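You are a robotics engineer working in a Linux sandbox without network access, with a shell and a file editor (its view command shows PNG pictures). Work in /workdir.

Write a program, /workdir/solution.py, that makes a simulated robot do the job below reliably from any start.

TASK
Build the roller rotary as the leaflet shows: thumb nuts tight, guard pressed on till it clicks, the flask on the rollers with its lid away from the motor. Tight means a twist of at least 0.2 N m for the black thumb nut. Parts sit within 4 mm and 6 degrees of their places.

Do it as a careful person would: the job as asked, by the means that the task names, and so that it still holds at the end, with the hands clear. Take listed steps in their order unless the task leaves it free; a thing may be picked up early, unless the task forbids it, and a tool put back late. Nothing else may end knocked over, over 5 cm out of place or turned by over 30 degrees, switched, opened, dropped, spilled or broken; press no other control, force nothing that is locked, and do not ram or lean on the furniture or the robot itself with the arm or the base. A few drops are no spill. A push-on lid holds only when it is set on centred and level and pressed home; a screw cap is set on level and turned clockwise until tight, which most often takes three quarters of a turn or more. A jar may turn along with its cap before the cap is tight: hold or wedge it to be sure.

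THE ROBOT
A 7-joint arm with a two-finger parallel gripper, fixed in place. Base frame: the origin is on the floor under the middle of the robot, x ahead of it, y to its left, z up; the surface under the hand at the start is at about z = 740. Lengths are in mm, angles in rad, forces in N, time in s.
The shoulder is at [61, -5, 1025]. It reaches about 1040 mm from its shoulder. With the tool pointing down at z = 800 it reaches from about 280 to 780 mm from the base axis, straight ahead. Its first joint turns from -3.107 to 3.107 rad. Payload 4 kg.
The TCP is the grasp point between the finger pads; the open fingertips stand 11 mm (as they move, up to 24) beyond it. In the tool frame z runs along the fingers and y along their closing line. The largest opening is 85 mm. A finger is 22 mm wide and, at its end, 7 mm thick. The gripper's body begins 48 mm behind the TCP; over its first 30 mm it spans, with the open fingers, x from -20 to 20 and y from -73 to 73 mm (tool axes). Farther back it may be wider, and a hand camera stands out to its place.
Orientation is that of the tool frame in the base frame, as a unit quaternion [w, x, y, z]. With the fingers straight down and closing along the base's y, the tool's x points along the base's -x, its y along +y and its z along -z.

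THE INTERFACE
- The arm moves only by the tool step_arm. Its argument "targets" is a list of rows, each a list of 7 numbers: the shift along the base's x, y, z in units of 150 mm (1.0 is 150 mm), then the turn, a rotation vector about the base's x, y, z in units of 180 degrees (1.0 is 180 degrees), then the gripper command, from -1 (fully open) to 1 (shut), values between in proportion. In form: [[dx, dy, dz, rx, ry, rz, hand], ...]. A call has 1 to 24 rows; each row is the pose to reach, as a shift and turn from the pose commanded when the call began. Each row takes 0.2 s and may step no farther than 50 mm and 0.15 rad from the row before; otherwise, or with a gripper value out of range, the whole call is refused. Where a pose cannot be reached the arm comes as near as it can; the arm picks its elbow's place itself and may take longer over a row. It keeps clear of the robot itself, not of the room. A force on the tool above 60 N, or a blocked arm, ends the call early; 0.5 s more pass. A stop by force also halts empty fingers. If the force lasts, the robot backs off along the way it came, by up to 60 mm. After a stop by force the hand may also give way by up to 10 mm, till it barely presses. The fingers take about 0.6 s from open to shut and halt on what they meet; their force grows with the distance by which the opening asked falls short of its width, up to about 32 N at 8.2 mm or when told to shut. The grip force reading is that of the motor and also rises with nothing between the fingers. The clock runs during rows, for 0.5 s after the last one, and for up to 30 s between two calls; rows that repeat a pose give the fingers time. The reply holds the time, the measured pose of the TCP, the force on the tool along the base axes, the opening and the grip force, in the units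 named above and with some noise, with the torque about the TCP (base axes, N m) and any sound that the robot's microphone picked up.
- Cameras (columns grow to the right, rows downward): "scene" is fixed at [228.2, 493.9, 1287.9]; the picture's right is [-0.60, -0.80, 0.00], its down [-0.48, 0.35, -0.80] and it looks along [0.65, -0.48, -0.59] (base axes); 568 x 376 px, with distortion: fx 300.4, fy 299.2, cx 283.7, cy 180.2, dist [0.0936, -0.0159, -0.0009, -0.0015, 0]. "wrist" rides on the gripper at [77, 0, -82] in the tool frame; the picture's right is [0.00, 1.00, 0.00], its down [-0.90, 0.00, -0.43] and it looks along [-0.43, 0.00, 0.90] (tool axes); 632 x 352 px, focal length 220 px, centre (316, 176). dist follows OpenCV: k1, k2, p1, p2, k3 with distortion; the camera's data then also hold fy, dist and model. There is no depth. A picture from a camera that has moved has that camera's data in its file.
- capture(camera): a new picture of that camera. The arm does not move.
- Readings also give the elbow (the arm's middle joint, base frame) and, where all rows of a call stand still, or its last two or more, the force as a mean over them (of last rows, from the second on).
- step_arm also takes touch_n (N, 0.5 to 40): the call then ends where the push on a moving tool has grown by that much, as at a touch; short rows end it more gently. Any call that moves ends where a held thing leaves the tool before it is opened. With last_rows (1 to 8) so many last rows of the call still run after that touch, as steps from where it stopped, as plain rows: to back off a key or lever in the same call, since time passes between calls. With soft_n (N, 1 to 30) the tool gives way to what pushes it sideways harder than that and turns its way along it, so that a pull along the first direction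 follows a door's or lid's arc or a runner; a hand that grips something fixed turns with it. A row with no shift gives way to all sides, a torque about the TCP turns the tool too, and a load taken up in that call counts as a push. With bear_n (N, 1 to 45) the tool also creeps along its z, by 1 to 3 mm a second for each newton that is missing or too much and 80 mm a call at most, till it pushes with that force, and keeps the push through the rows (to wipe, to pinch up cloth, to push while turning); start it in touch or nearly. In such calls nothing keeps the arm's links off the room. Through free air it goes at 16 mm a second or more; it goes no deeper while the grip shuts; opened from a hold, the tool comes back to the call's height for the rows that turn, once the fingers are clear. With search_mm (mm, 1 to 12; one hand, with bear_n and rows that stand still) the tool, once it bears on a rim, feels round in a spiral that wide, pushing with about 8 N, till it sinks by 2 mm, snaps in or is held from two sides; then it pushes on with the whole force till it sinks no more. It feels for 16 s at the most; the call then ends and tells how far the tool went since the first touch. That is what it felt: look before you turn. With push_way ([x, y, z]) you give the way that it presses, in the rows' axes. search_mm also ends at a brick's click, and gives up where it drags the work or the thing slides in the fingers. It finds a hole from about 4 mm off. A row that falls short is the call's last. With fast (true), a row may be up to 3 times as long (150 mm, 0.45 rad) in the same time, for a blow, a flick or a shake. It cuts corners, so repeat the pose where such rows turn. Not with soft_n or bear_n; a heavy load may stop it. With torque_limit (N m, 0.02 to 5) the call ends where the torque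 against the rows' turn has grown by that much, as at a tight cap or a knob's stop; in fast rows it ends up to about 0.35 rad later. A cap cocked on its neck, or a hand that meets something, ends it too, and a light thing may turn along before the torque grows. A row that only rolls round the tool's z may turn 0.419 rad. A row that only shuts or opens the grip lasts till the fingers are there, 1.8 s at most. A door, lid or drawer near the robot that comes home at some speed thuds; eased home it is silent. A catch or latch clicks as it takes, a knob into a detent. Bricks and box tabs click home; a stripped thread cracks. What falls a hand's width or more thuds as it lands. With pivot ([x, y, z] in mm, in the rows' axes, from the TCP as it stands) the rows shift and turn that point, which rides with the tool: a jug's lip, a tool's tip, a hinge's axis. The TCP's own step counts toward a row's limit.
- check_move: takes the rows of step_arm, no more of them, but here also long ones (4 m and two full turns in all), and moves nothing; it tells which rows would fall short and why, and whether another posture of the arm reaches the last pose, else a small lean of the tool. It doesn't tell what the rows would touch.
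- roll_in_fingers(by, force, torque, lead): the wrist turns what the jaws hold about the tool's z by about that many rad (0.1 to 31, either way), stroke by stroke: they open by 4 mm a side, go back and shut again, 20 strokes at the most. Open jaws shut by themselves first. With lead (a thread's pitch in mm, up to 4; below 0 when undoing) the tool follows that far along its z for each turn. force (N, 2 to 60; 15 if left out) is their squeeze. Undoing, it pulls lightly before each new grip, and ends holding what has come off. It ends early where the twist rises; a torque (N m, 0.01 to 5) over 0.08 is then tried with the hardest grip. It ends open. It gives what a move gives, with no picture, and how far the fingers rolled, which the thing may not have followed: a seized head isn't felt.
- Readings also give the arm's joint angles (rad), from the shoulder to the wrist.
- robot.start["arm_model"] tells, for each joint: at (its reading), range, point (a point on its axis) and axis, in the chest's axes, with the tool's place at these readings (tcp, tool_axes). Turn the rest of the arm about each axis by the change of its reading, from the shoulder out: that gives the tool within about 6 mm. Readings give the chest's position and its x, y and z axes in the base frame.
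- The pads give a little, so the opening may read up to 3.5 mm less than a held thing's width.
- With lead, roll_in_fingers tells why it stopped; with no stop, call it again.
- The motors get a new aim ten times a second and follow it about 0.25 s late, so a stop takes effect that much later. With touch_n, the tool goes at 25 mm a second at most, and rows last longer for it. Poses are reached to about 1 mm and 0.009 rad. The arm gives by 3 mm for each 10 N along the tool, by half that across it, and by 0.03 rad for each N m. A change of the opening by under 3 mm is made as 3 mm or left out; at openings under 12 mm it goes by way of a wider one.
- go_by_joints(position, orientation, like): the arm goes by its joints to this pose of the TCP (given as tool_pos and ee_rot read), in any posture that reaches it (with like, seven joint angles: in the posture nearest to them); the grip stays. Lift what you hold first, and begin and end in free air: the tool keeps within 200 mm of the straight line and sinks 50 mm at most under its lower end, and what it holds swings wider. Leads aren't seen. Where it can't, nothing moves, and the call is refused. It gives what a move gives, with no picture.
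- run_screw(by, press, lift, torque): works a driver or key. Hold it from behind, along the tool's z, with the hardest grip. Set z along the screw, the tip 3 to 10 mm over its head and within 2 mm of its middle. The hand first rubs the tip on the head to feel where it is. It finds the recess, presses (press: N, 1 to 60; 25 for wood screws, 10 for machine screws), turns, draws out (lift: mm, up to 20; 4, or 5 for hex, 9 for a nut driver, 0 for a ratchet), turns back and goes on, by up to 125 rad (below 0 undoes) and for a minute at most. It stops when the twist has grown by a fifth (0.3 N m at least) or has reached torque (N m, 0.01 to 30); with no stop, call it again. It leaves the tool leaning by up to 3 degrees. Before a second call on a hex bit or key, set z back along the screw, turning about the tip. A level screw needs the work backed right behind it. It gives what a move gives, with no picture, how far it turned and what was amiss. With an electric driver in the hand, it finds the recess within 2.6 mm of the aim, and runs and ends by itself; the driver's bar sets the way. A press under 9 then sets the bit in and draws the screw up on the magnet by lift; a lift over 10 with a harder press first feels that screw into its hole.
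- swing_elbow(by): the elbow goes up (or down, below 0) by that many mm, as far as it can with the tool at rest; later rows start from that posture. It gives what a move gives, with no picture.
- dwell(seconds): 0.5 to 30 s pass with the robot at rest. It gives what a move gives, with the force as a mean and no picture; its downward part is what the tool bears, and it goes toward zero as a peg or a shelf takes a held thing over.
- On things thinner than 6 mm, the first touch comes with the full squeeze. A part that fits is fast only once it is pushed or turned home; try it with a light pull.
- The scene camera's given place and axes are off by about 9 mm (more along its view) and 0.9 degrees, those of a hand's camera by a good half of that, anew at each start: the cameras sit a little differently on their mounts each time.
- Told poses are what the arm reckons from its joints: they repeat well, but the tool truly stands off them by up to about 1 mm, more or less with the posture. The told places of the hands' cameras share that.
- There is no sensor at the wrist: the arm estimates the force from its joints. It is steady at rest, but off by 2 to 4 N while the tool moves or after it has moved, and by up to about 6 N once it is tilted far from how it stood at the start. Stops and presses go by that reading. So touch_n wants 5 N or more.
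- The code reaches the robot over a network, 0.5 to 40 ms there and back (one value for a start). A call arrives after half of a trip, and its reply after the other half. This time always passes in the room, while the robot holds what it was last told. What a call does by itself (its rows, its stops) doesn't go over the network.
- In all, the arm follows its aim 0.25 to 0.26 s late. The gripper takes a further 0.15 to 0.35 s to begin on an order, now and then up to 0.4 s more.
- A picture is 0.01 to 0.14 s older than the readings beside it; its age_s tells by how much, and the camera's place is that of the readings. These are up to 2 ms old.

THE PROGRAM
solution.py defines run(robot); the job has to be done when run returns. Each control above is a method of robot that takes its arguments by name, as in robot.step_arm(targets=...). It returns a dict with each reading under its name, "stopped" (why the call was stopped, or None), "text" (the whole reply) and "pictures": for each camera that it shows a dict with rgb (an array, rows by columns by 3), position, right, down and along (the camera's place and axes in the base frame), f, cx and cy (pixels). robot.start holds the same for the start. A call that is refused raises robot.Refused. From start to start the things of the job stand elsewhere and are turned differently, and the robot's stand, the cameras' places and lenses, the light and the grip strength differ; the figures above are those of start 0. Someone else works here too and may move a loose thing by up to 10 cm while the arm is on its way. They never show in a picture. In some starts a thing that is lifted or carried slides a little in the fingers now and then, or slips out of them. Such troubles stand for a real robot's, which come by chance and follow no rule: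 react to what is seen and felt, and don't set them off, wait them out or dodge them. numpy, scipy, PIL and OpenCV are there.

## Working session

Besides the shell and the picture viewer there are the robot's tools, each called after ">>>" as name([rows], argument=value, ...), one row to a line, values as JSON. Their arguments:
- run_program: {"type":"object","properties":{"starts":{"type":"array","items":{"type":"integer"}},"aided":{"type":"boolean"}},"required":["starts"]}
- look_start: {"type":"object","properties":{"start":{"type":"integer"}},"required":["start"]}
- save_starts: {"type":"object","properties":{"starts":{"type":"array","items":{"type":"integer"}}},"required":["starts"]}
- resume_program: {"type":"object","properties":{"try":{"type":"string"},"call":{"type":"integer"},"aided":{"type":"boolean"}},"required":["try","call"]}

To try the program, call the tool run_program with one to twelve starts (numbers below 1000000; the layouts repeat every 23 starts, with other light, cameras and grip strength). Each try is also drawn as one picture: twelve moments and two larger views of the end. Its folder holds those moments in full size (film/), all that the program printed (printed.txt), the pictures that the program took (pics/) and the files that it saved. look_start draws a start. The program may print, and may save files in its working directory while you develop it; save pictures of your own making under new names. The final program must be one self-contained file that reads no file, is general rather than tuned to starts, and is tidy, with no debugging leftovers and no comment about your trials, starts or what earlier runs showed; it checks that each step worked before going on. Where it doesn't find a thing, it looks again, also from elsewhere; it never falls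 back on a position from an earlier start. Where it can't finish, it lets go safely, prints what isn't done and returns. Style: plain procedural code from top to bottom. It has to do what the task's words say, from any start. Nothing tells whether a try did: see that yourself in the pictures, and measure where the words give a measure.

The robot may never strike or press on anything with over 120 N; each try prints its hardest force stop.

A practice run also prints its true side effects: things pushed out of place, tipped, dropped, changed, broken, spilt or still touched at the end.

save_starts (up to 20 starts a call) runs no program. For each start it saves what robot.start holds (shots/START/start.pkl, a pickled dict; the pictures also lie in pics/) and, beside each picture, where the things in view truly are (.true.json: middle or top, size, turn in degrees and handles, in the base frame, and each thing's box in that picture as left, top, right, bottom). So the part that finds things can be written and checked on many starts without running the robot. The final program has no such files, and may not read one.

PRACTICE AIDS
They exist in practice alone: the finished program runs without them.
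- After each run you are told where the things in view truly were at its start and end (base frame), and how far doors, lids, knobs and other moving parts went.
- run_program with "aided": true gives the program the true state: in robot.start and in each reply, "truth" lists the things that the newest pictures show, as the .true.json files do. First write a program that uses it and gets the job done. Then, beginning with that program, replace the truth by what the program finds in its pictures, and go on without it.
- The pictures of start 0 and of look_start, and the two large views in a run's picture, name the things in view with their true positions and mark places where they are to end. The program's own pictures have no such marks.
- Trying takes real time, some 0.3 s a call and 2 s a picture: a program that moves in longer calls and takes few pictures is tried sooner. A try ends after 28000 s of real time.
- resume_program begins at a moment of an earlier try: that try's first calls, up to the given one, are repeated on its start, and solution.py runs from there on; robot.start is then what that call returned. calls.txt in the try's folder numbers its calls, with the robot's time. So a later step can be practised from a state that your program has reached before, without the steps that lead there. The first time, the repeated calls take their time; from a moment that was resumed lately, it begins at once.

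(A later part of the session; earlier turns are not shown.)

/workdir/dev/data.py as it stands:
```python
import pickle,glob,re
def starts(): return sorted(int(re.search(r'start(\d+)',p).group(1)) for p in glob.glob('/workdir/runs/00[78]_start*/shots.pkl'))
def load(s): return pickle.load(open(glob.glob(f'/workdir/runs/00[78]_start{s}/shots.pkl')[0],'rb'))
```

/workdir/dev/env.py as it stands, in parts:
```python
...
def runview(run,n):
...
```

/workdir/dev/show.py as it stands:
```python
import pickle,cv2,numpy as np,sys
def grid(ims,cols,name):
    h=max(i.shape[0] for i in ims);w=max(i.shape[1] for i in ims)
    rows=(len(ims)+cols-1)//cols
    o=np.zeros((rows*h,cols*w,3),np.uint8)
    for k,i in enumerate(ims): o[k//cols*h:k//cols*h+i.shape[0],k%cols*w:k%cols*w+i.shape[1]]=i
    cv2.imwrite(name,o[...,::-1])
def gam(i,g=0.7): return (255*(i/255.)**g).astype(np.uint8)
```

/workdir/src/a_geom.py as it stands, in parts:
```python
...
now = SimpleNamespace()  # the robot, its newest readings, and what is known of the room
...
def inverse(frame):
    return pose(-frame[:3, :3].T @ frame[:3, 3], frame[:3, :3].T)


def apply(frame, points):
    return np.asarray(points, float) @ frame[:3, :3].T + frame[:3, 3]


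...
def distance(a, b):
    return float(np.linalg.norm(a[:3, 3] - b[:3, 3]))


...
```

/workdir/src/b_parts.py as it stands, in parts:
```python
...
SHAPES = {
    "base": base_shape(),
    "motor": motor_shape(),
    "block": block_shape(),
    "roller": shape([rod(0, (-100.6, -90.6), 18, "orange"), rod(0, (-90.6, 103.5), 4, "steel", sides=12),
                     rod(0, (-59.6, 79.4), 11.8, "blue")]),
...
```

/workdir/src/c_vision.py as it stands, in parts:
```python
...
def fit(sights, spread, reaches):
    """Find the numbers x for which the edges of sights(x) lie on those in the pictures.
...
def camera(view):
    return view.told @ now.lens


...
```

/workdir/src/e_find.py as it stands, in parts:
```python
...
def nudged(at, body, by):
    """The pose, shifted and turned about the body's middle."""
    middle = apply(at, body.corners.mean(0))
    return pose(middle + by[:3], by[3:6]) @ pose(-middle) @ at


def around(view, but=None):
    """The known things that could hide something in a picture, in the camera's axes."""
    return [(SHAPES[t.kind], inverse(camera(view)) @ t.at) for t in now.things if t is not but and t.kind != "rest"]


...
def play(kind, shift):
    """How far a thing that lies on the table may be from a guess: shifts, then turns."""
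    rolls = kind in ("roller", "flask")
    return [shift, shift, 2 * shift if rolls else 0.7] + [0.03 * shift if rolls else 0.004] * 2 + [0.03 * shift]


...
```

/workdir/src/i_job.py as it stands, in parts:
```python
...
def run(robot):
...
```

View /workdir/dev/a.png

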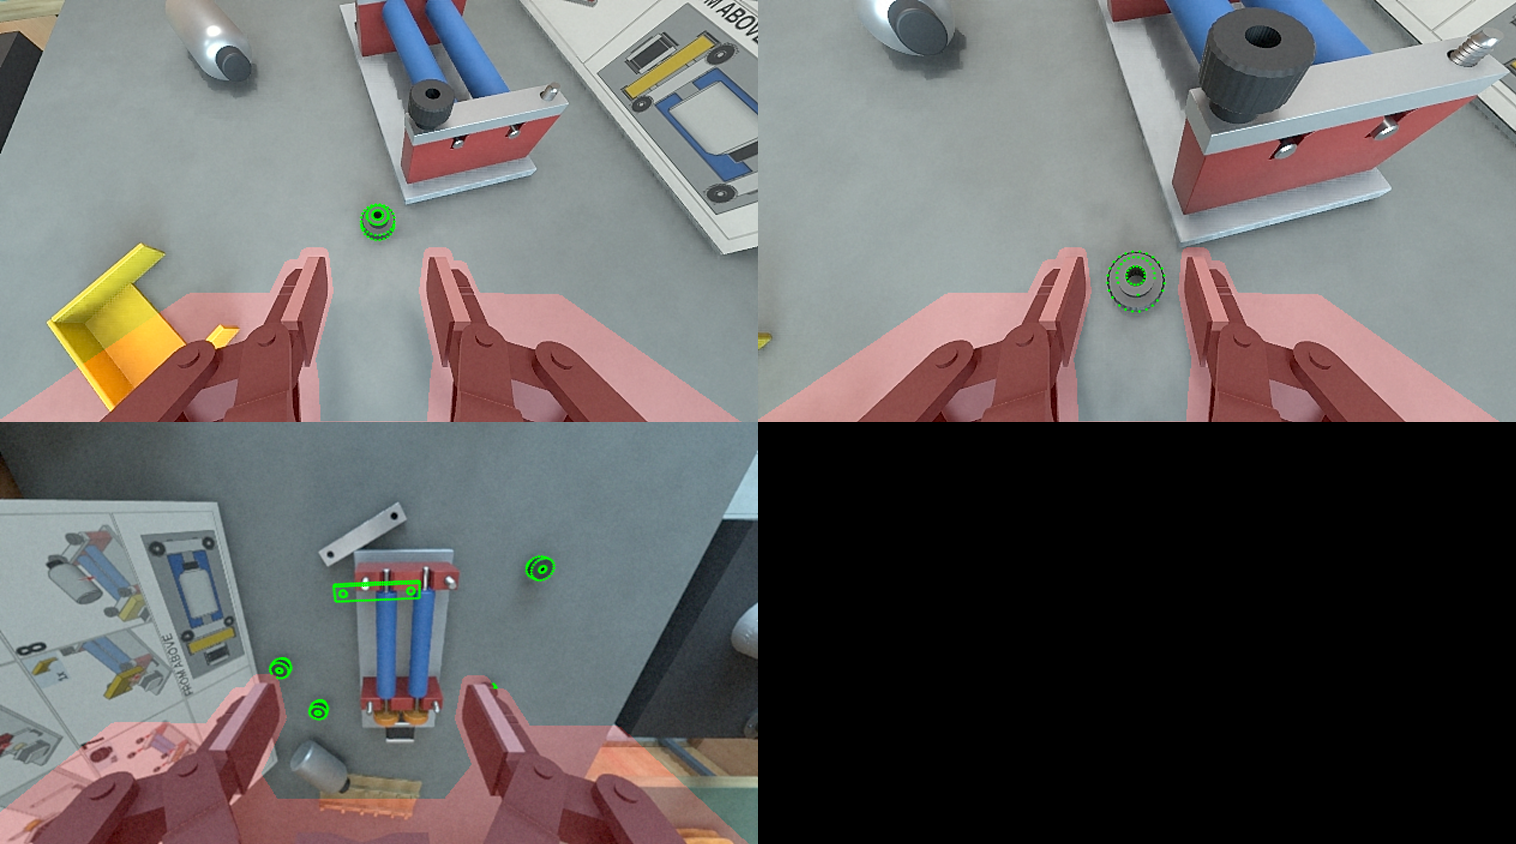

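```bash
cd /workdir/dev && cat > slips.py <<'EOF'
from env import *
import re,os
for d in sorted(glob.glob('/workdir/runs/013_*')+glob.glob('/workdir/runs/02*')):
    L=open(d+'/log.txt').read().split('\n')
    for i,l in enumerate(L):
        if 'TROUBLE' in l and ('left the tool' in l or 'slipped' in l):
            r=[x for x in L[:i] if ' route ' in x][-1]; kind=r.split()[2]
            t0=float([x for x in L[:i] if ' follow ' in x][-1][1:].split('|')[0]); t1=float(l[1:].split('|')[0])
            n=int(re.search(r'view (\d+)',[x for x in L[i:] if ' view ' in x][0]).group(1)); n0=int(re.search(r'view (\d+)',[x for x in L[:i] if ' view ' in x][-1]).group(1))
            D=pickle.load(open(f'{d}/v{n:03d}.pkl','rb')); B=[a for k,a,_,_ in D['things'] if k=='base'][0]
            p=np.array([float(x) for x in re.findall(r'-?\d+\.\d*',r.split(kind)[1].split(']')[0])])
            a=[x for x in L[i:i+25] if ' admit '+kind in x]
            q=np.array([float(x) for x in re.findall(r'-?\d+\.\d*',a[0].split(kind)[1].split(']')[0])]) if a else p
            print(os.path.basename(d),kind,f'dt {t1-t0:.0f}',re.findall(r'row \d+',l),'from',apply(inverse(B),p)[:2].round(),'to',apply(inverse(B),q).round())
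EOF
python slips.py; cat > q.py <<'EOF'
from env import *
import re,os
res={}
for d in sorted(glob.glob('/workdir/runs/020_*')):
    L=open(d+'/log.txt').read().split('\n')
    for i,l in enumerate(L):
        if ' follow ' in l and float(l.split()[-1])<0.62:
            n=int(re.search(r'view (\d+)',L[i-1]).group(1)); run=os.path.basename(d); kind=l.split()[2]
            v=runview(run,n); p=min((t for t in now.things if t.kind==kind and not t.done),key=lambda t:distance(t.at,now.tool)); b=SHAPES[kind]
            x,met=fit(lambda x:[(v,b,inverse(camera(v))@nudged(p.at,b,x),around(v,p))],play(kind,1),(5,3,2))
            print(run[-3:],n,kind,l.split()[-1],f'met {met:.2f}','TROUBLE' in L[i+1],end=' | ')
EOF
python q.py
```

```text
013_start116 bar dt 4 ['row 5'] from [  48. -179.] to [  48. -179.    5.]
013_start119 motor dt 5 ['row 6'] from [437. -62.] to [437. -62.  21.]
013_start119 bar dt 6 ['row 11'] from [378.  84.] to [208.  26.   5.]
013_start119 nut dt 5 ['row 5'] from [ -77. -257.] to [-114. -102.   21.]
013_start121 block dt 4 ['row 6'] from [-191.  194.] to [-195.  196.   -1.]
013_start125 roller dt 3 ['row 6'] from [-324.  275.] to [-324.  275.   14.]
138 14 motor 0.03 met 0.07 True | 138 22 motor 0.52 met 0.82 False | 143 63 nut 0.29 met 0.70 True | 143 67 nut 0.30 met 0.67 True | 143 71 nut 0.22 met 0.74 True | 143 75 nut 0.30 met 0.72 True | 143 79 nut 0.31 met 0.74 True | 143 83 nut 0.34 met 0.76 True | 143 87 nut 0.33 met 0.74 True | 146 43 nut 0.00 met 0.01 True | 146 71 flask 0.55 met 0.55 False | 147 19 motor 0.05 met 0.09 True | 149 55 nut 0.01 met 0.05 True | 149 70 flask 0.61 met 0.79 False | 150 43 nut 0.02 met 0.07 True | 154 15 motor 0.47 met 0.78 False | 156 15 motor 0.55 met 0.82 False | 156 67 flask 0.58 met 0.60 False | Traceback (most recent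 call last):
  File "/workdir/dev/slips.py", line 9, in <module>
    n=int(re.search(r'view (\d+)',[x for x in L[i:] if ' view ' in x][0]).group(1)); n0=int(re.search(r'view (\d+)',[x for x in L[:i] if ' view ' in x][-1]).group(1))
                                  ~~~~~~~~~~~~~~~~~~~~~~~~~~~~~~~~~~~^^^
IndexError: list index out of range
```

```bash
cd /workdir/dev && sed -i "s/            r=\[x for x in L\[:i\] if ' route '/            if not [x for x in L[i:] if ' view ' in x]: continue\n&/" slips.py && python slips.py | tail -n +7
```

```text
013_start132 guard dt 6 ['row 7'] from [-282.  114.] to [-157.   -6.   12.]
013_start132 flask dt 5 ['row 5'] from [ 254. -142.] to [ 208. -178.   27.]
013_start135 bar dt 4 ['row 6'] from [-133. -140.] to [-133. -140.    5.]
020_start138 motor dt 6 ['row 7'] from [501.  40.] to [351.  37.  21.]
020_start138 roller dt 3 ['row 6'] from [-290.   55.] to [-290.   55.   25.]
020_start143 block dt 4 ['row 6'] from [137. 110.] to [116. 109.   0.]
020_start143 nut dt 5 ['row 8'] from [ 340. -214.] to [151. -84.  21.]
020_start147 motor dt 4 ['row 5'] from [207. -37.] to [207. -37.  21.]
020_start147 block dt 9 [] from [ 216. -187.] to [ 216. -187.   -1.]
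020_start147 bar dt 5 ['row 7'] from [282.  77.] to [157.  50.   5.]
020_start157 block dt 6 ['row 9'] from [423. 100.] to [316.  86.  -1.]
020_start160 roller dt 6 ['row 9'] from [227. 208.] to [173. 150.  14.]
020_start160 guard dt 6 ['row 14'] from [-434.   64.] to [-321.  177.   11.]
020_start160 guard dt 4 ['row 1'] from [-321.  177.] to [-323.  177.   11.]
```

```bash
cd /workdir && wc -l src/*.py && cat src/a_geom.py src/b_parts.py
```

```text
  173 src/a_geom.py
  123 src/b_parts.py
  175 src/c_vision.py
  114 src/d_arm.py
  228 src/e_find.py
  187 src/f_plan.py
  131 src/g_look.py
  198 src/h_handle.py
  175 src/i_job.py
 1504 total
import functools
import itertools
from types import SimpleNamespace

import cv2
import numpy as np
from scipy.sparse.csgraph import dijkstra
from scipy.spatial.transform import Rotation

X, Y, Z = np.eye(3)
DEG = np.pi / 180


class Trouble(Exception):
    """A step did not work out; the message tells what was seen or felt."""


now = SimpleNamespace()  # the robot, its newest readings, and what is known of the room


# ---------------------------------------------------------------- poses (4 x 4, mm)

def pose(xyz=(0, 0, 0), turn=(0, 0, 0)):
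    """A pose from a place and a rotation vector or matrix."""
    out = np.eye(4)
    turn = np.asarray(turn, float)
    out[:3, :3] = turn if turn.ndim == 2 else cv2.Rodrigues(turn)[0]
    out[:3, 3] = xyz
    return out


def inverse(frame):
    return pose(-frame[:3, :3].T @ frame[:3, 3], frame[:3, :3].T)


def apply(frame, points):
    return np.asarray(points, float) @ frame[:3, :3].T + frame[:3, 3]


def shifted(frame, by):
    return pose(by) @ frame


def unit(vectors):
    return vectors / np.maximum(np.linalg.norm(vectors, axis=-1, keepdims=True), 1e-9)


def turn_between(start, end):
    return Rotation.from_matrix(end[:3, :3] @ start[:3, :3].T).as_rotvec()


def distance(a, b):
    return float(np.linalg.norm(a[:3, 3] - b[:3, 3]))


def heading(frame):
    return float(np.arctan2(frame[1, 0], frame[0, 0]))


def wrap(angle):
    return (angle + np.pi) % (2 * np.pi) - np.pi


# ---------------------------------------------------------------- shapes made of convex solids

def loft(ring_a, ring_b, colour):
    """The convex solid between two rings of corners: its faces, and the edges between them."""
    a, b = np.array(ring_a, float), np.array(ring_b, float)
    n = len(a)
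    middle = (a.mean(0) + b.mean(0)) / 2
    faces = [np.array([a[i], a[(i + 1) % n], b[(i + 1) % n], b[i]]) for i in range(n)] + [a, b]
    normals = unit(np.array([np.cross(f[1] - f[0], f[2] - f[1]) for f in faces]))
    normals *= np.sign([m @ (f[0] - middle) for m, f in zip(normals, faces)])[:, None]
    planes = np.c_[normals, [-m @ f[0] for m, f in zip(normals, faces)]]
    edges = []
    for i in range(n):
        edges += [(a[i], b[i], i - 1 if i else n - 1, i), (a[i], a[(i + 1) % n], i, n), (b[i], b[(i + 1) % n], i, n + 1)]
    return SimpleNamespace(planes=planes, faces=faces, edges=edges, colour=colour, corners=np.vstack([a, b]))


def prism(axis, outline, low, high, colour):
    """An outline in the two other axes, drawn out along one axis."""
    return loft(np.insert(np.array(outline, float), axis, low, 1), np.insert(np.array(outline, float), axis, high, 1), colour)


def box(xs, ys, zs, colour):
    return prism(2, [(xs[0], ys[0]), (xs[1], ys[0]), (xs[1], ys[1]), (xs[0], ys[1])], *zs, colour)


def rod(axis, span, radii, colour, at=(0, 0), sides=24):
    """A cylinder or cut cone along one axis."""
    angles = np.arange(sides) * 2 * np.pi / sides
    circle = np.c_[np.cos(angles), np.sin(angles)] * (2 / (1 + np.cos(np.pi / sides)))
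    rings = [np.insert(circle * r + at, axis, s, 1) for s, r in zip(span, np.broadcast_to(radii, 2))]
    return loft(*rings, colour)


def depth_in(solid, points):
    """How far points lie inside a solid; below 0 outside."""
    return -(points @ solid.planes[:, :3].T + solid.planes[:, 3]).max(1)


def hull(solids):
    """A body that is good for telling what it hides or touches."""
    corners = np.vstack([s.corners for s in solids])
    return SimpleNamespace(solids=solids, corners=corners, radius=np.linalg.norm(corners, axis=1).max(),
                           planes=np.vstack([s.planes for s in solids]),
                           firsts=np.cumsum([0] + [len(s.planes) for s in solids[:-1]]))


def shape(solids, holes=(), pitch=3.0):
    """Sample a body's edges and skin. A hole is (axis, place along it, centre, radius, side it opens to)."""
    edges, skin, colours = [], [], []
    for solid in solids:
        rows, patches = [], []
        for a, b, i, j in solid.edges:
            count = max(1, round(np.linalg.norm(b - a) / pitch))
            rest = np.r_[unit(b - a), solid.planes[i, :3], solid.planes[j, :3]]
            rows += [np.r_[a + (b - a) * (k + 0.5) / count, rest] for k in range(count)]
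        for face, plane in zip(solid.faces, solid.planes):
            if len(face) == 4:
                u, v = [(np.arange(n) + 0.5) / n for n in
                        (max(1, round(np.linalg.norm(face[k] - face[0]) / (1.5 * pitch))) for k in (1, 3))]
                u, v = [g.reshape(-1, 1) for g in np.meshgrid(u, v)]
                points = (face[0] * (1 - u) + face[1] * u) * (1 - v) + (face[3] * (1 - u) + face[2] * u) * v
            else:
                points = np.vstack([face.mean(0) + (face[::2] - face.mean(0)) * k for k in (0.45, 0.8)])
            patches.append(np.c_[points, np.tile(plane[:3], (len(points), 1))])
        rows, patches = np.array(rows), np.vstack(patches)
        for other in solids:
            if other is not solid:
                seam = -0.05 if other.colour == solid.colour else 0.05
                rows = rows[depth_in(other, rows[:, :3]) < seam]
                patches = patches[depth_in(other, patches[:, :3]) < -0.05]
        edges.append(rows)
        skin.append(patches)
        colours += [solid.colour] * len(patches)
    skin, colours = np.vstack(skin), np.array(colours)
    for axis, level, centre, radius, side in holes:
        angles = np.arange(16) * np.pi / 8
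        circle = np.c_[np.cos(angles), np.sin(angles)]
        normal = np.tile(np.eye(3)[axis] * side, (16, 1))
        edges.append(np.c_[np.insert(circle * radius + centre, axis, level, 1),
                           np.insert(circle[:, ::-1] * (-1, 1), axis, 0, 1), normal, normal * 0.5])
        keep = np.linalg.norm(skin[:, :3] - np.insert(np.array(centre, float), axis, level), axis=1) > radius + 1
        skin, colours = skin[keep], colours[keep]
    edges = np.vstack(edges)
    body = hull(solids)
    body.points, body.tangents, body.left, body.right = np.split(edges, 4, axis=1)
    body.crease = (body.left * body.right).sum(1) < 0.8
    body.skin, body.skin_normals, body.colours = skin[:, :3], skin[:, 3:], colours
    body.cloud = np.vstack([body.corners, body.points[::2], body.skin[::2]])
    return body


def hidden(points, eye, body, grow=-0.25):
    """Which points the body hides from the eye, all in the body's axes."""
    if not len(points):
        return np.zeros(0, bool)
    a = points @ body.planes[:, :3].T + body.planes[:, 3] - grow
    b = body.planes[:, :3] @ eye + body.planes[:, 3] - grow
    cross = a / np.where(np.abs(a - b) < 1e-9, 1e-9, a - b)
    enter = np.maximum.reduceat(np.where(a > 0, np.where(b > 0, 2, cross), 0), body.firsts, axis=1)
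    leave = np.minimum.reduceat(np.where((a <= 0) & (b > 0), cross, 1), body.firsts, axis=1)
    return (enter < leave).any(1)


def inside(points, body, margin=0.0):
    """Which points, in the body's axes, lie in the body or within the margin of it."""
    if not len(points):
        return np.zeros(0, bool)
    gaps = np.maximum.reduceat(points @ body.planes[:, :3].T + body.planes[:, 3], body.firsts, axis=1)
    return gaps.min(1) < margin
# ---------------------------------------------------------------- the parts

TABLE = 740.0
PLATE_TOP, STUD_TOP, STUD_XS, STUD_Y = 12.0, 80.4, (-47.4, 116.8), 43.0
POCKET_X, CLIP_X, ROLLER_Y, ROLLER_Z = -109.5, -74.4, 21.0, 53.0
BOTH = (-1, 1)


def base_shape():
    solids = [box((-140, 140), (-59, 59), (0, 11.4), "pale")]
    for s in BOTH:
        solids += [box((POCKET_X - 16, POCKET_X + 16), (s * 22, s * 25.3), (11.4, 20.8), "dark"),
                   box((POCKET_X + s * 20.7, POCKET_X + s * 23.7), (-14, 14), (11.4, 20.8), "dark"),
                   box((CLIP_X - 11, CLIP_X + 11), (s * 47.2, s * 50.4), (11.4, 19), "dark")]
        solids += [box((CLIP_X + t * 12.1, CLIP_X + t * 14.3), (s * 41.6, s * 50.4), (11.4, 19.3), "dark") for t in BOTH]
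        for x in STUD_XS:
            solids += [rod(2, (11.4, 77.4), 3.8, "steel", (x, s * STUD_Y), 12),
                       rod(2, (77.4, STUD_TOP), (3.8, 3), "steel", (x, s * STUD_Y), 12)]
    return shape(solids, pitch=4.0)


def block_shape():
    solids = [box((-54, 54), (-10, 10), (0, 36.6), "red"),
              prism(1, [(-16.4, 36.6), (16.4, 36.6), (16.4, 47), (13.5, 50), (-13.5, 50), (-16.4, 47)], -10, 10, "red")]
    solids += [prism(1, [(s * 25.6, 36.6), (s * 54, 36.6), (s * 54, 50), (s * 28.5, 50), (s * 25.6, 47)], -10, 10, "red")
               for s in BOTH]
    return shape(solids, [(2, z, (s * STUD_Y, 0), 4.4, side) for s in BOTH for z, side in ((0, -1), (50, 1))])


def motor_shape():
    core = [(-20.8, -17), (-17, -20.8), (17, -20.8), (20.8, -17), (20.8, 17), (17, 20.8), (-17, 20.8), (-20.8, 17)]
    return shape([box((s * 12.5, s * 19.5), (-20.7, 20.7), (-20.7, 20.7), "grey") for s in BOTH] +
                 [prism(0, core, -12.5, 12.5, "dark"), rod(0, (19.5, 31.6), 2.3, "steel", sides=8),
                  rod(0, (31.6, 43.7), 10.2, "brass")])


@functools.cache
def hand_shape(opening):
    """The gripper, its camera and the wrist, in the tool's axes."""
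    half, tip = opening / 2, fingertip(opening)
    solids = []
    for s in BOTH:
        links = [(half - 1, tip - 37), (half + 32, tip - 37), (76, -65), (76, -95), (5, -95), (min(half - 2, 12), -55)]
        solids += [box((-11, 11), (s * half, s * (half + 7.5)), (tip - 38, tip), "dark"),
                   box((-11, 11), (s * (half + 7.5), s * (half + 12)), (tip - 38, tip - 9), "dark"),
                   prism(0, [(s * y, z) for y, z in links], -20, 20, "dark")]
    solids += [box((-20, 20), (-40, 40), (-90, -48), "dark"), rod(2, (-360, -86), 45, "dark", sides=8),
               box((35, 103), (-15, 15), (-120, -73), "dark"), box((-63, -30), (-19, 19), (-118, -68), "dark"),
               box((30, 88), (-46, 46), (-170, -132), "dark")]
    return hull(solids)


def fingertip(opening):
    """How far the fingertips stand beyond the TCP."""
    return float(np.sqrt(57.15 ** 2 - (opening / 2 - 5.4) ** 2) - 32.7)


SHAPES = {
    "base": base_shape(),
    "motor": motor_shape(),
    "block": block_shape(),
    "roller": shape([rod(0, (-100.6, -90.6), 18, "orange"), rod(0, (-90.6, 103.5), 4, "steel", sides=12),
                     rod(0, (-59.6, 79.4), 11.8, "blue")]),
    "bar": shape([box((-53.8, 53.8), (-9.9, 9.9), (-5, 5), "grey")],
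                 [(2, 5 * side, (s * STUD_Y, 0), 4.4, side) for s in BOTH for side in BOTH]),
    "nut": shape([rod(2, (0, 8.8), 8, "dark"), rod(2, (8.8, 20.3), 13, "dark")], [(2, 20.5, (0, 0), 3.9, 1), (2, 0, (0, 0), 3.9, -1)]),
    "guard": shape([box((-11, 11), (-45.8, 45.8), (63, 66), "yellow"), box((-11, -8.3), (-42, 42), (28, 63), "yellow")] +
                   [box((-11, 11), (s * 42, s * 45.8), (0.5, 63), "yellow") for s in BOTH]),
    "flask": shape([rod(0, (-54, -51), (24, 27), "steel"), rod(0, (-51, 27), 27, "steel"), rod(0, (27, 35), (27, 22), "steel"),
                    rod(0, (35, 39), (22, 14), "steel"), rod(0, (39, 54), 14, "dark")]),
    "rest": shape([box((-55, 55), (-95, 95), (0, 5), "wood"), box((-41, -31), (-95, 95), (5, 14), "wood"),
                   box((19, 29), (-95, 95), (5, 14), "wood")], pitch=4.0),
    "leaflet": shape([prism(0, [(-96, 0), (96, 0), (58, 265), (56, 265)], -210, 210, "steel")], pitch=8.0),
}
SHAPES["rest"].cloud = shape([box((-55, 55), (-95, 95), (0, 5), "wood"), box((-41, 41), (-95, 95), (5, 18), "wood")]).cloud

# The ways that each kind can lie: which of its axes is up, and how high its origin is then. It is laid out in the first.
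LYING = {
    "motor": [(Z, 21), (X, 19.5)],
    "block": [(Z, 0), (Y, 10), (-Z, 50), (X, 54)],
    "roller": [(Z, 18)],
    "bar": [(Z, 5), (Y, 10)],
    "nut": [(Z, 0), (-Z, 20.5), (X, 13)],
    "guard": [(X, 11), (Z, 0), (-X, 11), (-Z, 66), (Y, 46)],
    "flask": [(Z, 30), (X, 54)],
    "rest": [(Z, 0)],
}


def lying_pose(up, height):
    turn = X * np.pi if up[2] < 0 else np.cross(up, Z) * np.pi / 2
    return pose((0, 0, height), turn)


def turns_about(axis, count):
    return [pose(turn=axis * 2 * np.pi * k / count) for k in range(count)]


# The turns that leave each kind looking and working the same.
ALIKE = {
    "motor": turns_about(X, 4),
    "block": turns_about(Z, 2),
    "roller": turns_about(X, 72),
    "bar": turns_about(Z, 2) + turns_about(X, 2)[1:] + turns_about(Y, 2)[1:],
    "nut": turns_about(Z, 24),
    "guard": [pose()],
    "flask": turns_about(X, 72),
}
AXES = {"roller": X, "flask": X, "nut": Z}  # of the round kinds

# Pinches: the point between the pads, the closing line, the width there, how far the fingertips may pass the point,
# and, where given, how far the point lies off the middle of the pads.
PINCHES = {
    "motor": [((0, 0, 0), Y, 41.5, (6, 1))],
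    "block": [((0, 0, 40), Y, 20, (5, 1)), ((0, 0, 25), Z, 50, (5, 1)), ((35, 0, 25), Z, 50, (3,)), ((35, 0, 30), Y, 20, (5,)),
              ((0, 0, 14), Y, 20, (3,))],
    "roller": [((5, 0, 0), Y, 23.6, (5, 3))],
    "bar": [((0, 0, 0), Y, 20, (2, 0.5, -1))],
    "nut": [((0, 0, 14.5), Y, 26, (5, 2))] + [((0, 0, 13), Y, 26, (1,), s * 5) for s in BOTH],
    "guard": [((0, 0, 63), X, 22, (2.5,))] + [((0, s * 44, z), Y, 4, (3, -1)) for s in BOTH for z in (24, 32, 50, 14)],
    "flask": [((-8, 0, 0), Y, 54, (9, 5)), ((17, 0, 0), Y, 54, (6, 3, 1)), ((-36, 0, 0), Y, 54, (6, 3, 1)),
              ((23, 0, 0), Y, 54, (4, 2))],
}
```

```bash
cd /workdir && cat src/c_vision.py src/d_arm.py
```

```text
# ---------------------------------------------------------------- fitting shapes to pictures

def project(view, points):
    """Pixels of points that are given in the camera's axes."""
    return points[..., :2] / np.maximum(points[..., 2:], 1.0) * view.f + view.centre


def sample(image, pixels):
    flat = pixels.reshape(-1, pixels.shape[-2], 2).astype(np.float32)
    values = cv2.remap(image, flat, None, cv2.INTER_LINEAR, borderMode=cv2.BORDER_REPLICATE)
    return values.reshape(pixels.shape[:-1] + image.shape[2:])


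def in_sight(view, seen, others):
    """Which points show in the picture. They and the others, a list of (body, pose), are in the camera's axes."""
    pixels = project(view, seen)
    good = (seen[:, 2] > 30) & (pixels > 3).all(1) & (pixels < view.size - 4).all(1)
    good[good] = view.clear[tuple(np.rint(pixels[good]).astype(int).T[::-1])]
    for other, where in others:
        middle = where[:3, 3]
        along = np.clip(seen @ middle / (seen * seen).sum(1), 0, 1)
        close = good & (np.linalg.norm(middle - along[:, None] * seen, axis=1) < other.radius)
        if close.any():
            back = inverse(where)
            good[close] = ~hidden(apply(back, seen[close]), back[:3, 3], other)
    return good


def outline(view, body, placed, others=None):
    """The edges that a body shows to the camera: their points in its axes, their pixels and their normals in the picture.

    With others, only those are given that nothing hides and that lie in the picture.
    """
    eye = inverse(placed)[:3, 3]
    to_eye = unit(eye - body.points)
    left, right = (to_eye * body.left).sum(1), (to_eye * body.right).sum(1)
    index = np.flatnonzero((left * right < 0) | (body.crease & (np.minimum(left, right) > 0.12)))
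    if others is not None:
        index = index[in_sight(view, apply(placed, body.points[index]), others)]
    index = index[~hidden(body.points[index], eye, body)]
    seen = apply(placed, body.points[index])
    pixels = project(view, seen)
    run = project(view, seen + body.tangents[index] @ placed[:3, :3].T) - pixels
    long = np.linalg.norm(run, axis=1) > 0.3 * view.f / np.linalg.norm(seen, axis=1)
    return body.points[index][long], pixels[long], unit(run[long])[:, ::-1] * (1, -1)


def find_edges(view, pixels, normals, reach):
    """For each pixel, how far off the likeliest edge lies along its normal, and that edge's contrast."""
    if not len(pixels):
        return np.zeros(0), np.zeros(0)
    steps = np.arange(-reach - 1.5, reach + 1.6, 0.5)
    line = pixels[:, None] + steps[:, None] * normals[:, None]
    aside = normals[:, None, ::-1] * (1, -1)
    profile = sum(sample(view.image, line + k * aside) for k in (-1, 0, 1)) / 3
    change = np.linalg.norm(profile[:, 4:] - profile[:, :-4], axis=2)
    contrast = change / (np.linalg.norm(profile[:, 4:] + profile[:, :-4], axis=2) / 2 + 25)
    before, at, after, steps = change[:, :-2], change[:, 1:-1], change[:, 2:], steps[3:-3]
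    contrast = contrast[:, 1:-1] * ((at >= before) & (at > after))
    best = (np.sqrt(contrast) * np.exp(-0.5 * (steps / reach) ** 2)).argmax(1)
    before, at, after, contrast = (a[np.arange(len(best)), best] for a in (before, at, after, contrast))
    return steps[best] + np.clip(0.25 * (after - before) / np.maximum(2 * at - before - after, 1e-6), -0.5, 0.5), contrast


def fit(sights, spread, reaches):
    """Find the numbers x for which the edges of sights(x) lie on those in the pictures.

    sights(x) lists (view, body, its pose in the camera's axes, others); spread is how far each number may stray.
    Returns x and the share of the edges that was met.
    """
    spread = np.array(spread, float)
    x, met = np.zeros(len(spread)), 0.0
    for reach in reaches:
        marks = []
        for view, body, placed, others in sights(x * spread):
            points, pixels, normals = outline(view, body, placed, others)
            offset, contrast = find_edges(view, pixels, normals, reach)
            marks.append((points, normals, (pixels * normals).sum(1) + offset, np.clip((contrast - 0.03) / 0.12, 0, 1)))
        trust = np.concatenate([m[3] for m in marks])
        if len(trust) < 8:
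            return x * spread, 0.0

        def misses(trial):
            return np.concatenate([(project(view, apply(placed, points)) * normals).sum(1) - goal for
                                   (view, _, placed, _), (points, normals, goal, _) in zip(sights(trial * spread), marks)])

        miss = misses(x)
        slope = np.array([misses(x + step) - miss for step in 1e-3 * np.eye(len(x))]).T / 1e-3
        step = np.zeros(len(x))
        for scale in (0.6 * reach, 0.3 * reach, 0.2 * reach, 0.2 * reach):
            weight = trust / (1 + ((miss + slope @ step) / scale) ** 2) / max(1.0, reach / 2) ** 2
            step = -np.linalg.solve(slope.T * weight @ slope + np.eye(len(x)), slope.T * weight @ miss + x)
        x += step
        met = float(np.mean((np.abs(miss + slope @ step) < 0.9) * np.minimum(3 * trust, 1)))
    return x * spread, met


# ---------------------------------------------------------------- pictures

HUES = {"red": (0, 11, 0.4), "orange": (22, 12, 0.45), "yellow": (45, 13, 0.45), "brass": (38, 15, 0.3),
        "blue": (218, 15, 0.4), "wood": (30, 20, 0.14)}  # hue, its spread, least saturation
GREYS = {"dark": (0, 0.82), "grey": (1.05, 99), "steel": (0.6, 99), "pale": (0.9, 99)}  # brightness


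def make_view(picture, opening):
    """A picture of the hand camera, with what is needed to compare shapes with it."""
    axes = Rotation.from_matrix(np.array([picture["right"], picture["down"], picture["along"]]).T).as_matrix()
    rgb = np.ascontiguousarray(picture["rgb"], np.uint8)
    view = SimpleNamespace(told=pose(picture["position"], axes), f=picture["f"], rgb=rgb, opening=opening,
                           centre=np.array([picture["cx"], picture["cy"]]) - 0.5, size=np.array(rgb.shape[1::-1]),
                           image=cv2.GaussianBlur(rgb.astype(np.float32), (0, 0), 0.6))
    now.mounts.append(inverse(now.tool) @ view.told)
    now.mount = pose(np.mean(now.mounts, axis=0)[:3, 3], Rotation.from_matrix(np.array(now.mounts)[:, :3, :3]).mean().as_matrix())
    view.field = cv2.GaussianBlur(edge_field(view.image), (0, 0), 1.0)
    mask_hand(view)
    return view


def cover(view, mask, body, placed, margin):
    """Clear a mask where a body stands in the picture."""
    for solid in body.solids:
        seen = apply(placed, solid.corners)
        near, far = seen[seen[:, 2] < 10], seen[seen[:, 2] >= 10]
        cuts = [a + (b - a) * (10 - a[2]) / (b[2] - a[2]) for a in near for b in far]
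        if len(far):
            ring = cv2.convexHull(np.rint(project(view, np.vstack([far] + cuts))).astype(np.int32))
            cv2.fillConvexPoly(mask, ring, 0)
            cv2.polylines(mask, [ring], True, 0, 2 * margin + 1)


def mask_hand(view):
    mask = np.ones(view.size[::-1], np.uint8)
    fingers = hull(hand_shape(view.opening).solids[:7])
    cover(view, mask, fingers, inverse(now.mount @ now.lens), 3 if now.calibrated else 20)
    view.clear = mask > 0


def camera(view):
    return view.told @ now.lens


def edge_field(image, floor=25):
    """Edges as vectors whose length is the edge's clearness and whose angle is twice its normal's."""
    dx, dy = (cv2.Sobel(image, -1, k, 1 - k) / 4 for k in (1, 0))
    field = np.dstack([(dx * dx - dy * dy).sum(2), 2 * (dx * dy).sum(2)])
    size = np.maximum(np.linalg.norm(field, axis=2, keepdims=True), 1e-6)
    contrast = np.sqrt(size) / (np.linalg.norm(image, axis=2, keepdims=True) + floor)
    return field / size * np.clip((contrast - 0.03) / 0.15, 0, 1)


def has_colour(name, colours):
    """Which colours, given relative to the table's, go by this name."""
    hue, saturation, value = cv2.cvtColor(colours[None].astype(np.float32), cv2.COLOR_RGB2HSV)[0].T
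    if name in HUES:
        middle, spread, least = HUES[name]
        return (np.abs(wrap((hue - middle) * DEG)) < spread * DEG) & (saturation > least)
    low, high = GREYS[name]
    return (saturation < 0.38) & (low < value) & (value < high)


def colour_share(views, body, places, others):
    """How much of a body has the right colour in the pictures, with each of its colours counting the same."""
    votes = {}
    for view, at, around in zip(views, places, others):
        facing = (unit(inverse(at)[:3, 3] - body.skin) * body.skin_normals).sum(1) > 0.35
        facing[facing] = in_sight(view, apply(at, body.skin[facing]), [*around, (body, at)])
        if facing.sum() > 2:
            centre = apply(camera(view) @ at, body.corners.mean(0))
            angles = np.arange(32) * np.pi / 16
            ring = np.c_[centre[:2] + (body.radius + 8) * np.c_[np.cos(angles), np.sin(angles)], np.full(32, TABLE)]
            table = np.median(sample(view.image, project(view, apply(inverse(camera(view)), ring))), axis=0) + 1
            colours = sample(view.image, project(view, apply(at, body.skin[facing]))) / table
            for name in set(body.colours[facing]):
                votes.setdefault(name, []).extend(has_colour(name, colours[body.colours[facing] == name]))
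    return float(np.mean([np.mean(v) for v in votes.values()])) if votes else 0.0
# ---------------------------------------------------------------- the arm

SHOULDER, UPPER_ARM, FOREARM, HAND_LENGTH = np.array([60.0, 0.0, 1024.8]), 420.8, 314.3, 309.5
MOST_BEND = 1.98  # of the wrist
DOWN = pose(turn=Y * np.pi)


def wrist_of(tools):
    return tools[..., :3, 3] - HAND_LENGTH * tools[..., :3, 2] - SHOULDER


def posture(tools):
    """The joint angles, with the elbow up, for one pose of the tool or an array of them."""
    wrist = wrist_of(tools)
    span = np.linalg.norm(wrist, axis=-1)
    first = np.arctan2(wrist[..., 1], wrist[..., 0])
    elbow = np.arccos(np.clip((span ** 2 - UPPER_ARM ** 2 - FOREARM ** 2) / (2 * UPPER_ARM * FOREARM), -1, 1))
    second = np.arccos(wrist[..., 2] / span) - np.arctan2(FOREARM * np.sin(elbow), UPPER_ARM + FOREARM * np.cos(elbow))
    c, s, cp, sp = (f(a)[..., None] for a in (first, second + elbow) for f in (np.cos, np.sin))
    ahead, left, up = c * tools[..., 0, :3] + s * tools[..., 1, :3], c * tools[..., 1, :3] - s * tools[..., 0, :3], tools[..., 2, :3]
    across, along = cp * ahead - sp * up, sp * ahead + cp * up
    return np.stack([first, second, 0 * first, elbow, -np.arctan2(left[..., 2], across[..., 2]),
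                     np.arccos(np.clip(along[..., 2], -1, 1)), -np.arctan2(-along[..., 1], along[..., 0])], -1)


def in_reach(tools, slack=3.0):
    wrist, angles = wrist_of(tools), np.abs(posture(tools))
    span = np.linalg.norm(wrist, axis=-1)
    return ((265 < span) & (span < UPPER_ARM + FOREARM - slack) & (wrist[..., 0] > 120) & (angles[..., 4] < 1.4) &
            (0.2 < angles[..., 5]) & (angles[..., 6] < 2.6))


def drawn_in(tool, slack=3.0):
    """The pose, moved level toward the robot as far as it takes to reach it."""
    wrist = wrist_of(tool)
    excess = np.hypot(*wrist[:2]) - np.sqrt((UPPER_ARM + FOREARM - slack) ** 2 - wrist[2] ** 2)
    return shifted(tool, -unit(wrist * (1, 1, 0)) * max(excess, 0))


def upright(xyz, spin, lean=(0, 0, 0)):
    """A pose with the fingers down, spun about the vertical and then leaned by a rotation vector."""
    return pose(xyz, lean) @ pose(turn=Z * spin) @ DOWN


def spin_and_lean(tool):
    axis = np.cross(-Z, tool[:3, 2])
    lean = unit(axis) * np.arctan2(np.linalg.norm(axis), -tool[2, 2])
    return heading(pose(turn=-lean) @ tool @ DOWN), lean


def note(reply, aim=None):
    """Keep the newest readings, and the pose last commanded where that is known."""
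    w, x, y, z = reply["ee_rot"]
    now.reply, now.tool = reply, pose(reply["tool_pos"], Rotation.from_quat([x, y, z, w]).as_matrix())
    now.aim = now.tool if aim is None or reply["stopped"] else aim
    now.heard += reply.get("heard") or ""
    return reply


def send(poses, **options):
    """Run the tool through poses. Tells whether it got to the end unstopped."""
    poses = [p for a, b in zip([now.aim, *poses], poses) for p in line(a, b, 48)]
    while poses:
        batch, poses = poses[:24], poses[24:]
        rows = [[*map(float, (p[:3, 3] - now.aim[:3, 3]) / 150), *map(float, turn_between(now.aim, p) / np.pi), now.grip]
                for p in batch]
        note(now.robot.step_arm(targets=rows, **options), batch[-1])
        trace("send", len(batch), options, (now.tool - batch[-1])[:3, 3], turn_between(batch[-1], now.tool) * 1000, readings())
        if now.reply["stopped"]:
            return False
        if distance(now.tool, now.aim) > 15 and np.linalg.norm(now.reply["force"]) < 20:
            now.aim = now.tool
            return False
    return True


def line(start, end, stride):
    turn = turn_between(start, end)
    count = int(max(distance(start, end) / stride, np.linalg.norm(turn) / 0.14)) + 1
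    return [pose(start[:3, 3] + (end - start)[:3, 3] * k, pose(turn=turn * k)[:3, :3] @ start[:3, :3])
            for k in np.arange(1, count + 1) / count]


def slide(end, stride=25, **options):
    """Move the tool straight to a pose. Tells whether it got there unstopped."""
    return send(line(now.aim, end, stride), **options)


def swing(start, end, straighten):
    """Poses from start to end that spin the hand the way round that its last joint allows; it may straighten up between."""
    (spin_a, lean_a), (spin_b, lean_b) = spin_and_lean(start), spin_and_lean(end)
    a, b = np.array(now.reply["joint angles"]), posture(end)
    expected = b[0] + b[4] + b[6] - (a[0] + a[4] + a[6] - a[2] * np.cos(a[1]))
    spin = expected + wrap(spin_b - spin_a - expected)
    pace = 4 if straighten else 1
    tilt = pace * max(np.linalg.norm(lean_a), np.linalg.norm(lean_b)) if straighten else np.linalg.norm(lean_b - lean_a)
    count = int(max(distance(start, end) / 40, (abs(spin) + tilt) / 0.13)) + 1
    return [drawn_in(upright(start[:3, 3] + (end - start)[:3, 3] * k, spin_a + spin * k,
                             lean_a * max(0, 1 - pace * k) + lean_b * max(0, 1 - pace * (1 - k))))
            for k in np.arange(1, count + 1) / count]


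def by_joints(tool):
    x, y, z, w = Rotation.from_matrix(tool[:3, :3]).as_quat().tolist()
    note(now.robot.go_by_joints(position=tool[:3, 3].tolist(), orientation=[w, x, y, z], like=posture(tool).tolist()))


def set_opening(width):
    now.grip = float(np.clip(1 - width / 42.5, -1, 1))
    send([now.aim] * 3)


def opening():
    return round(float(np.clip(now.reply["gripper_width"], 0, 85)))
```

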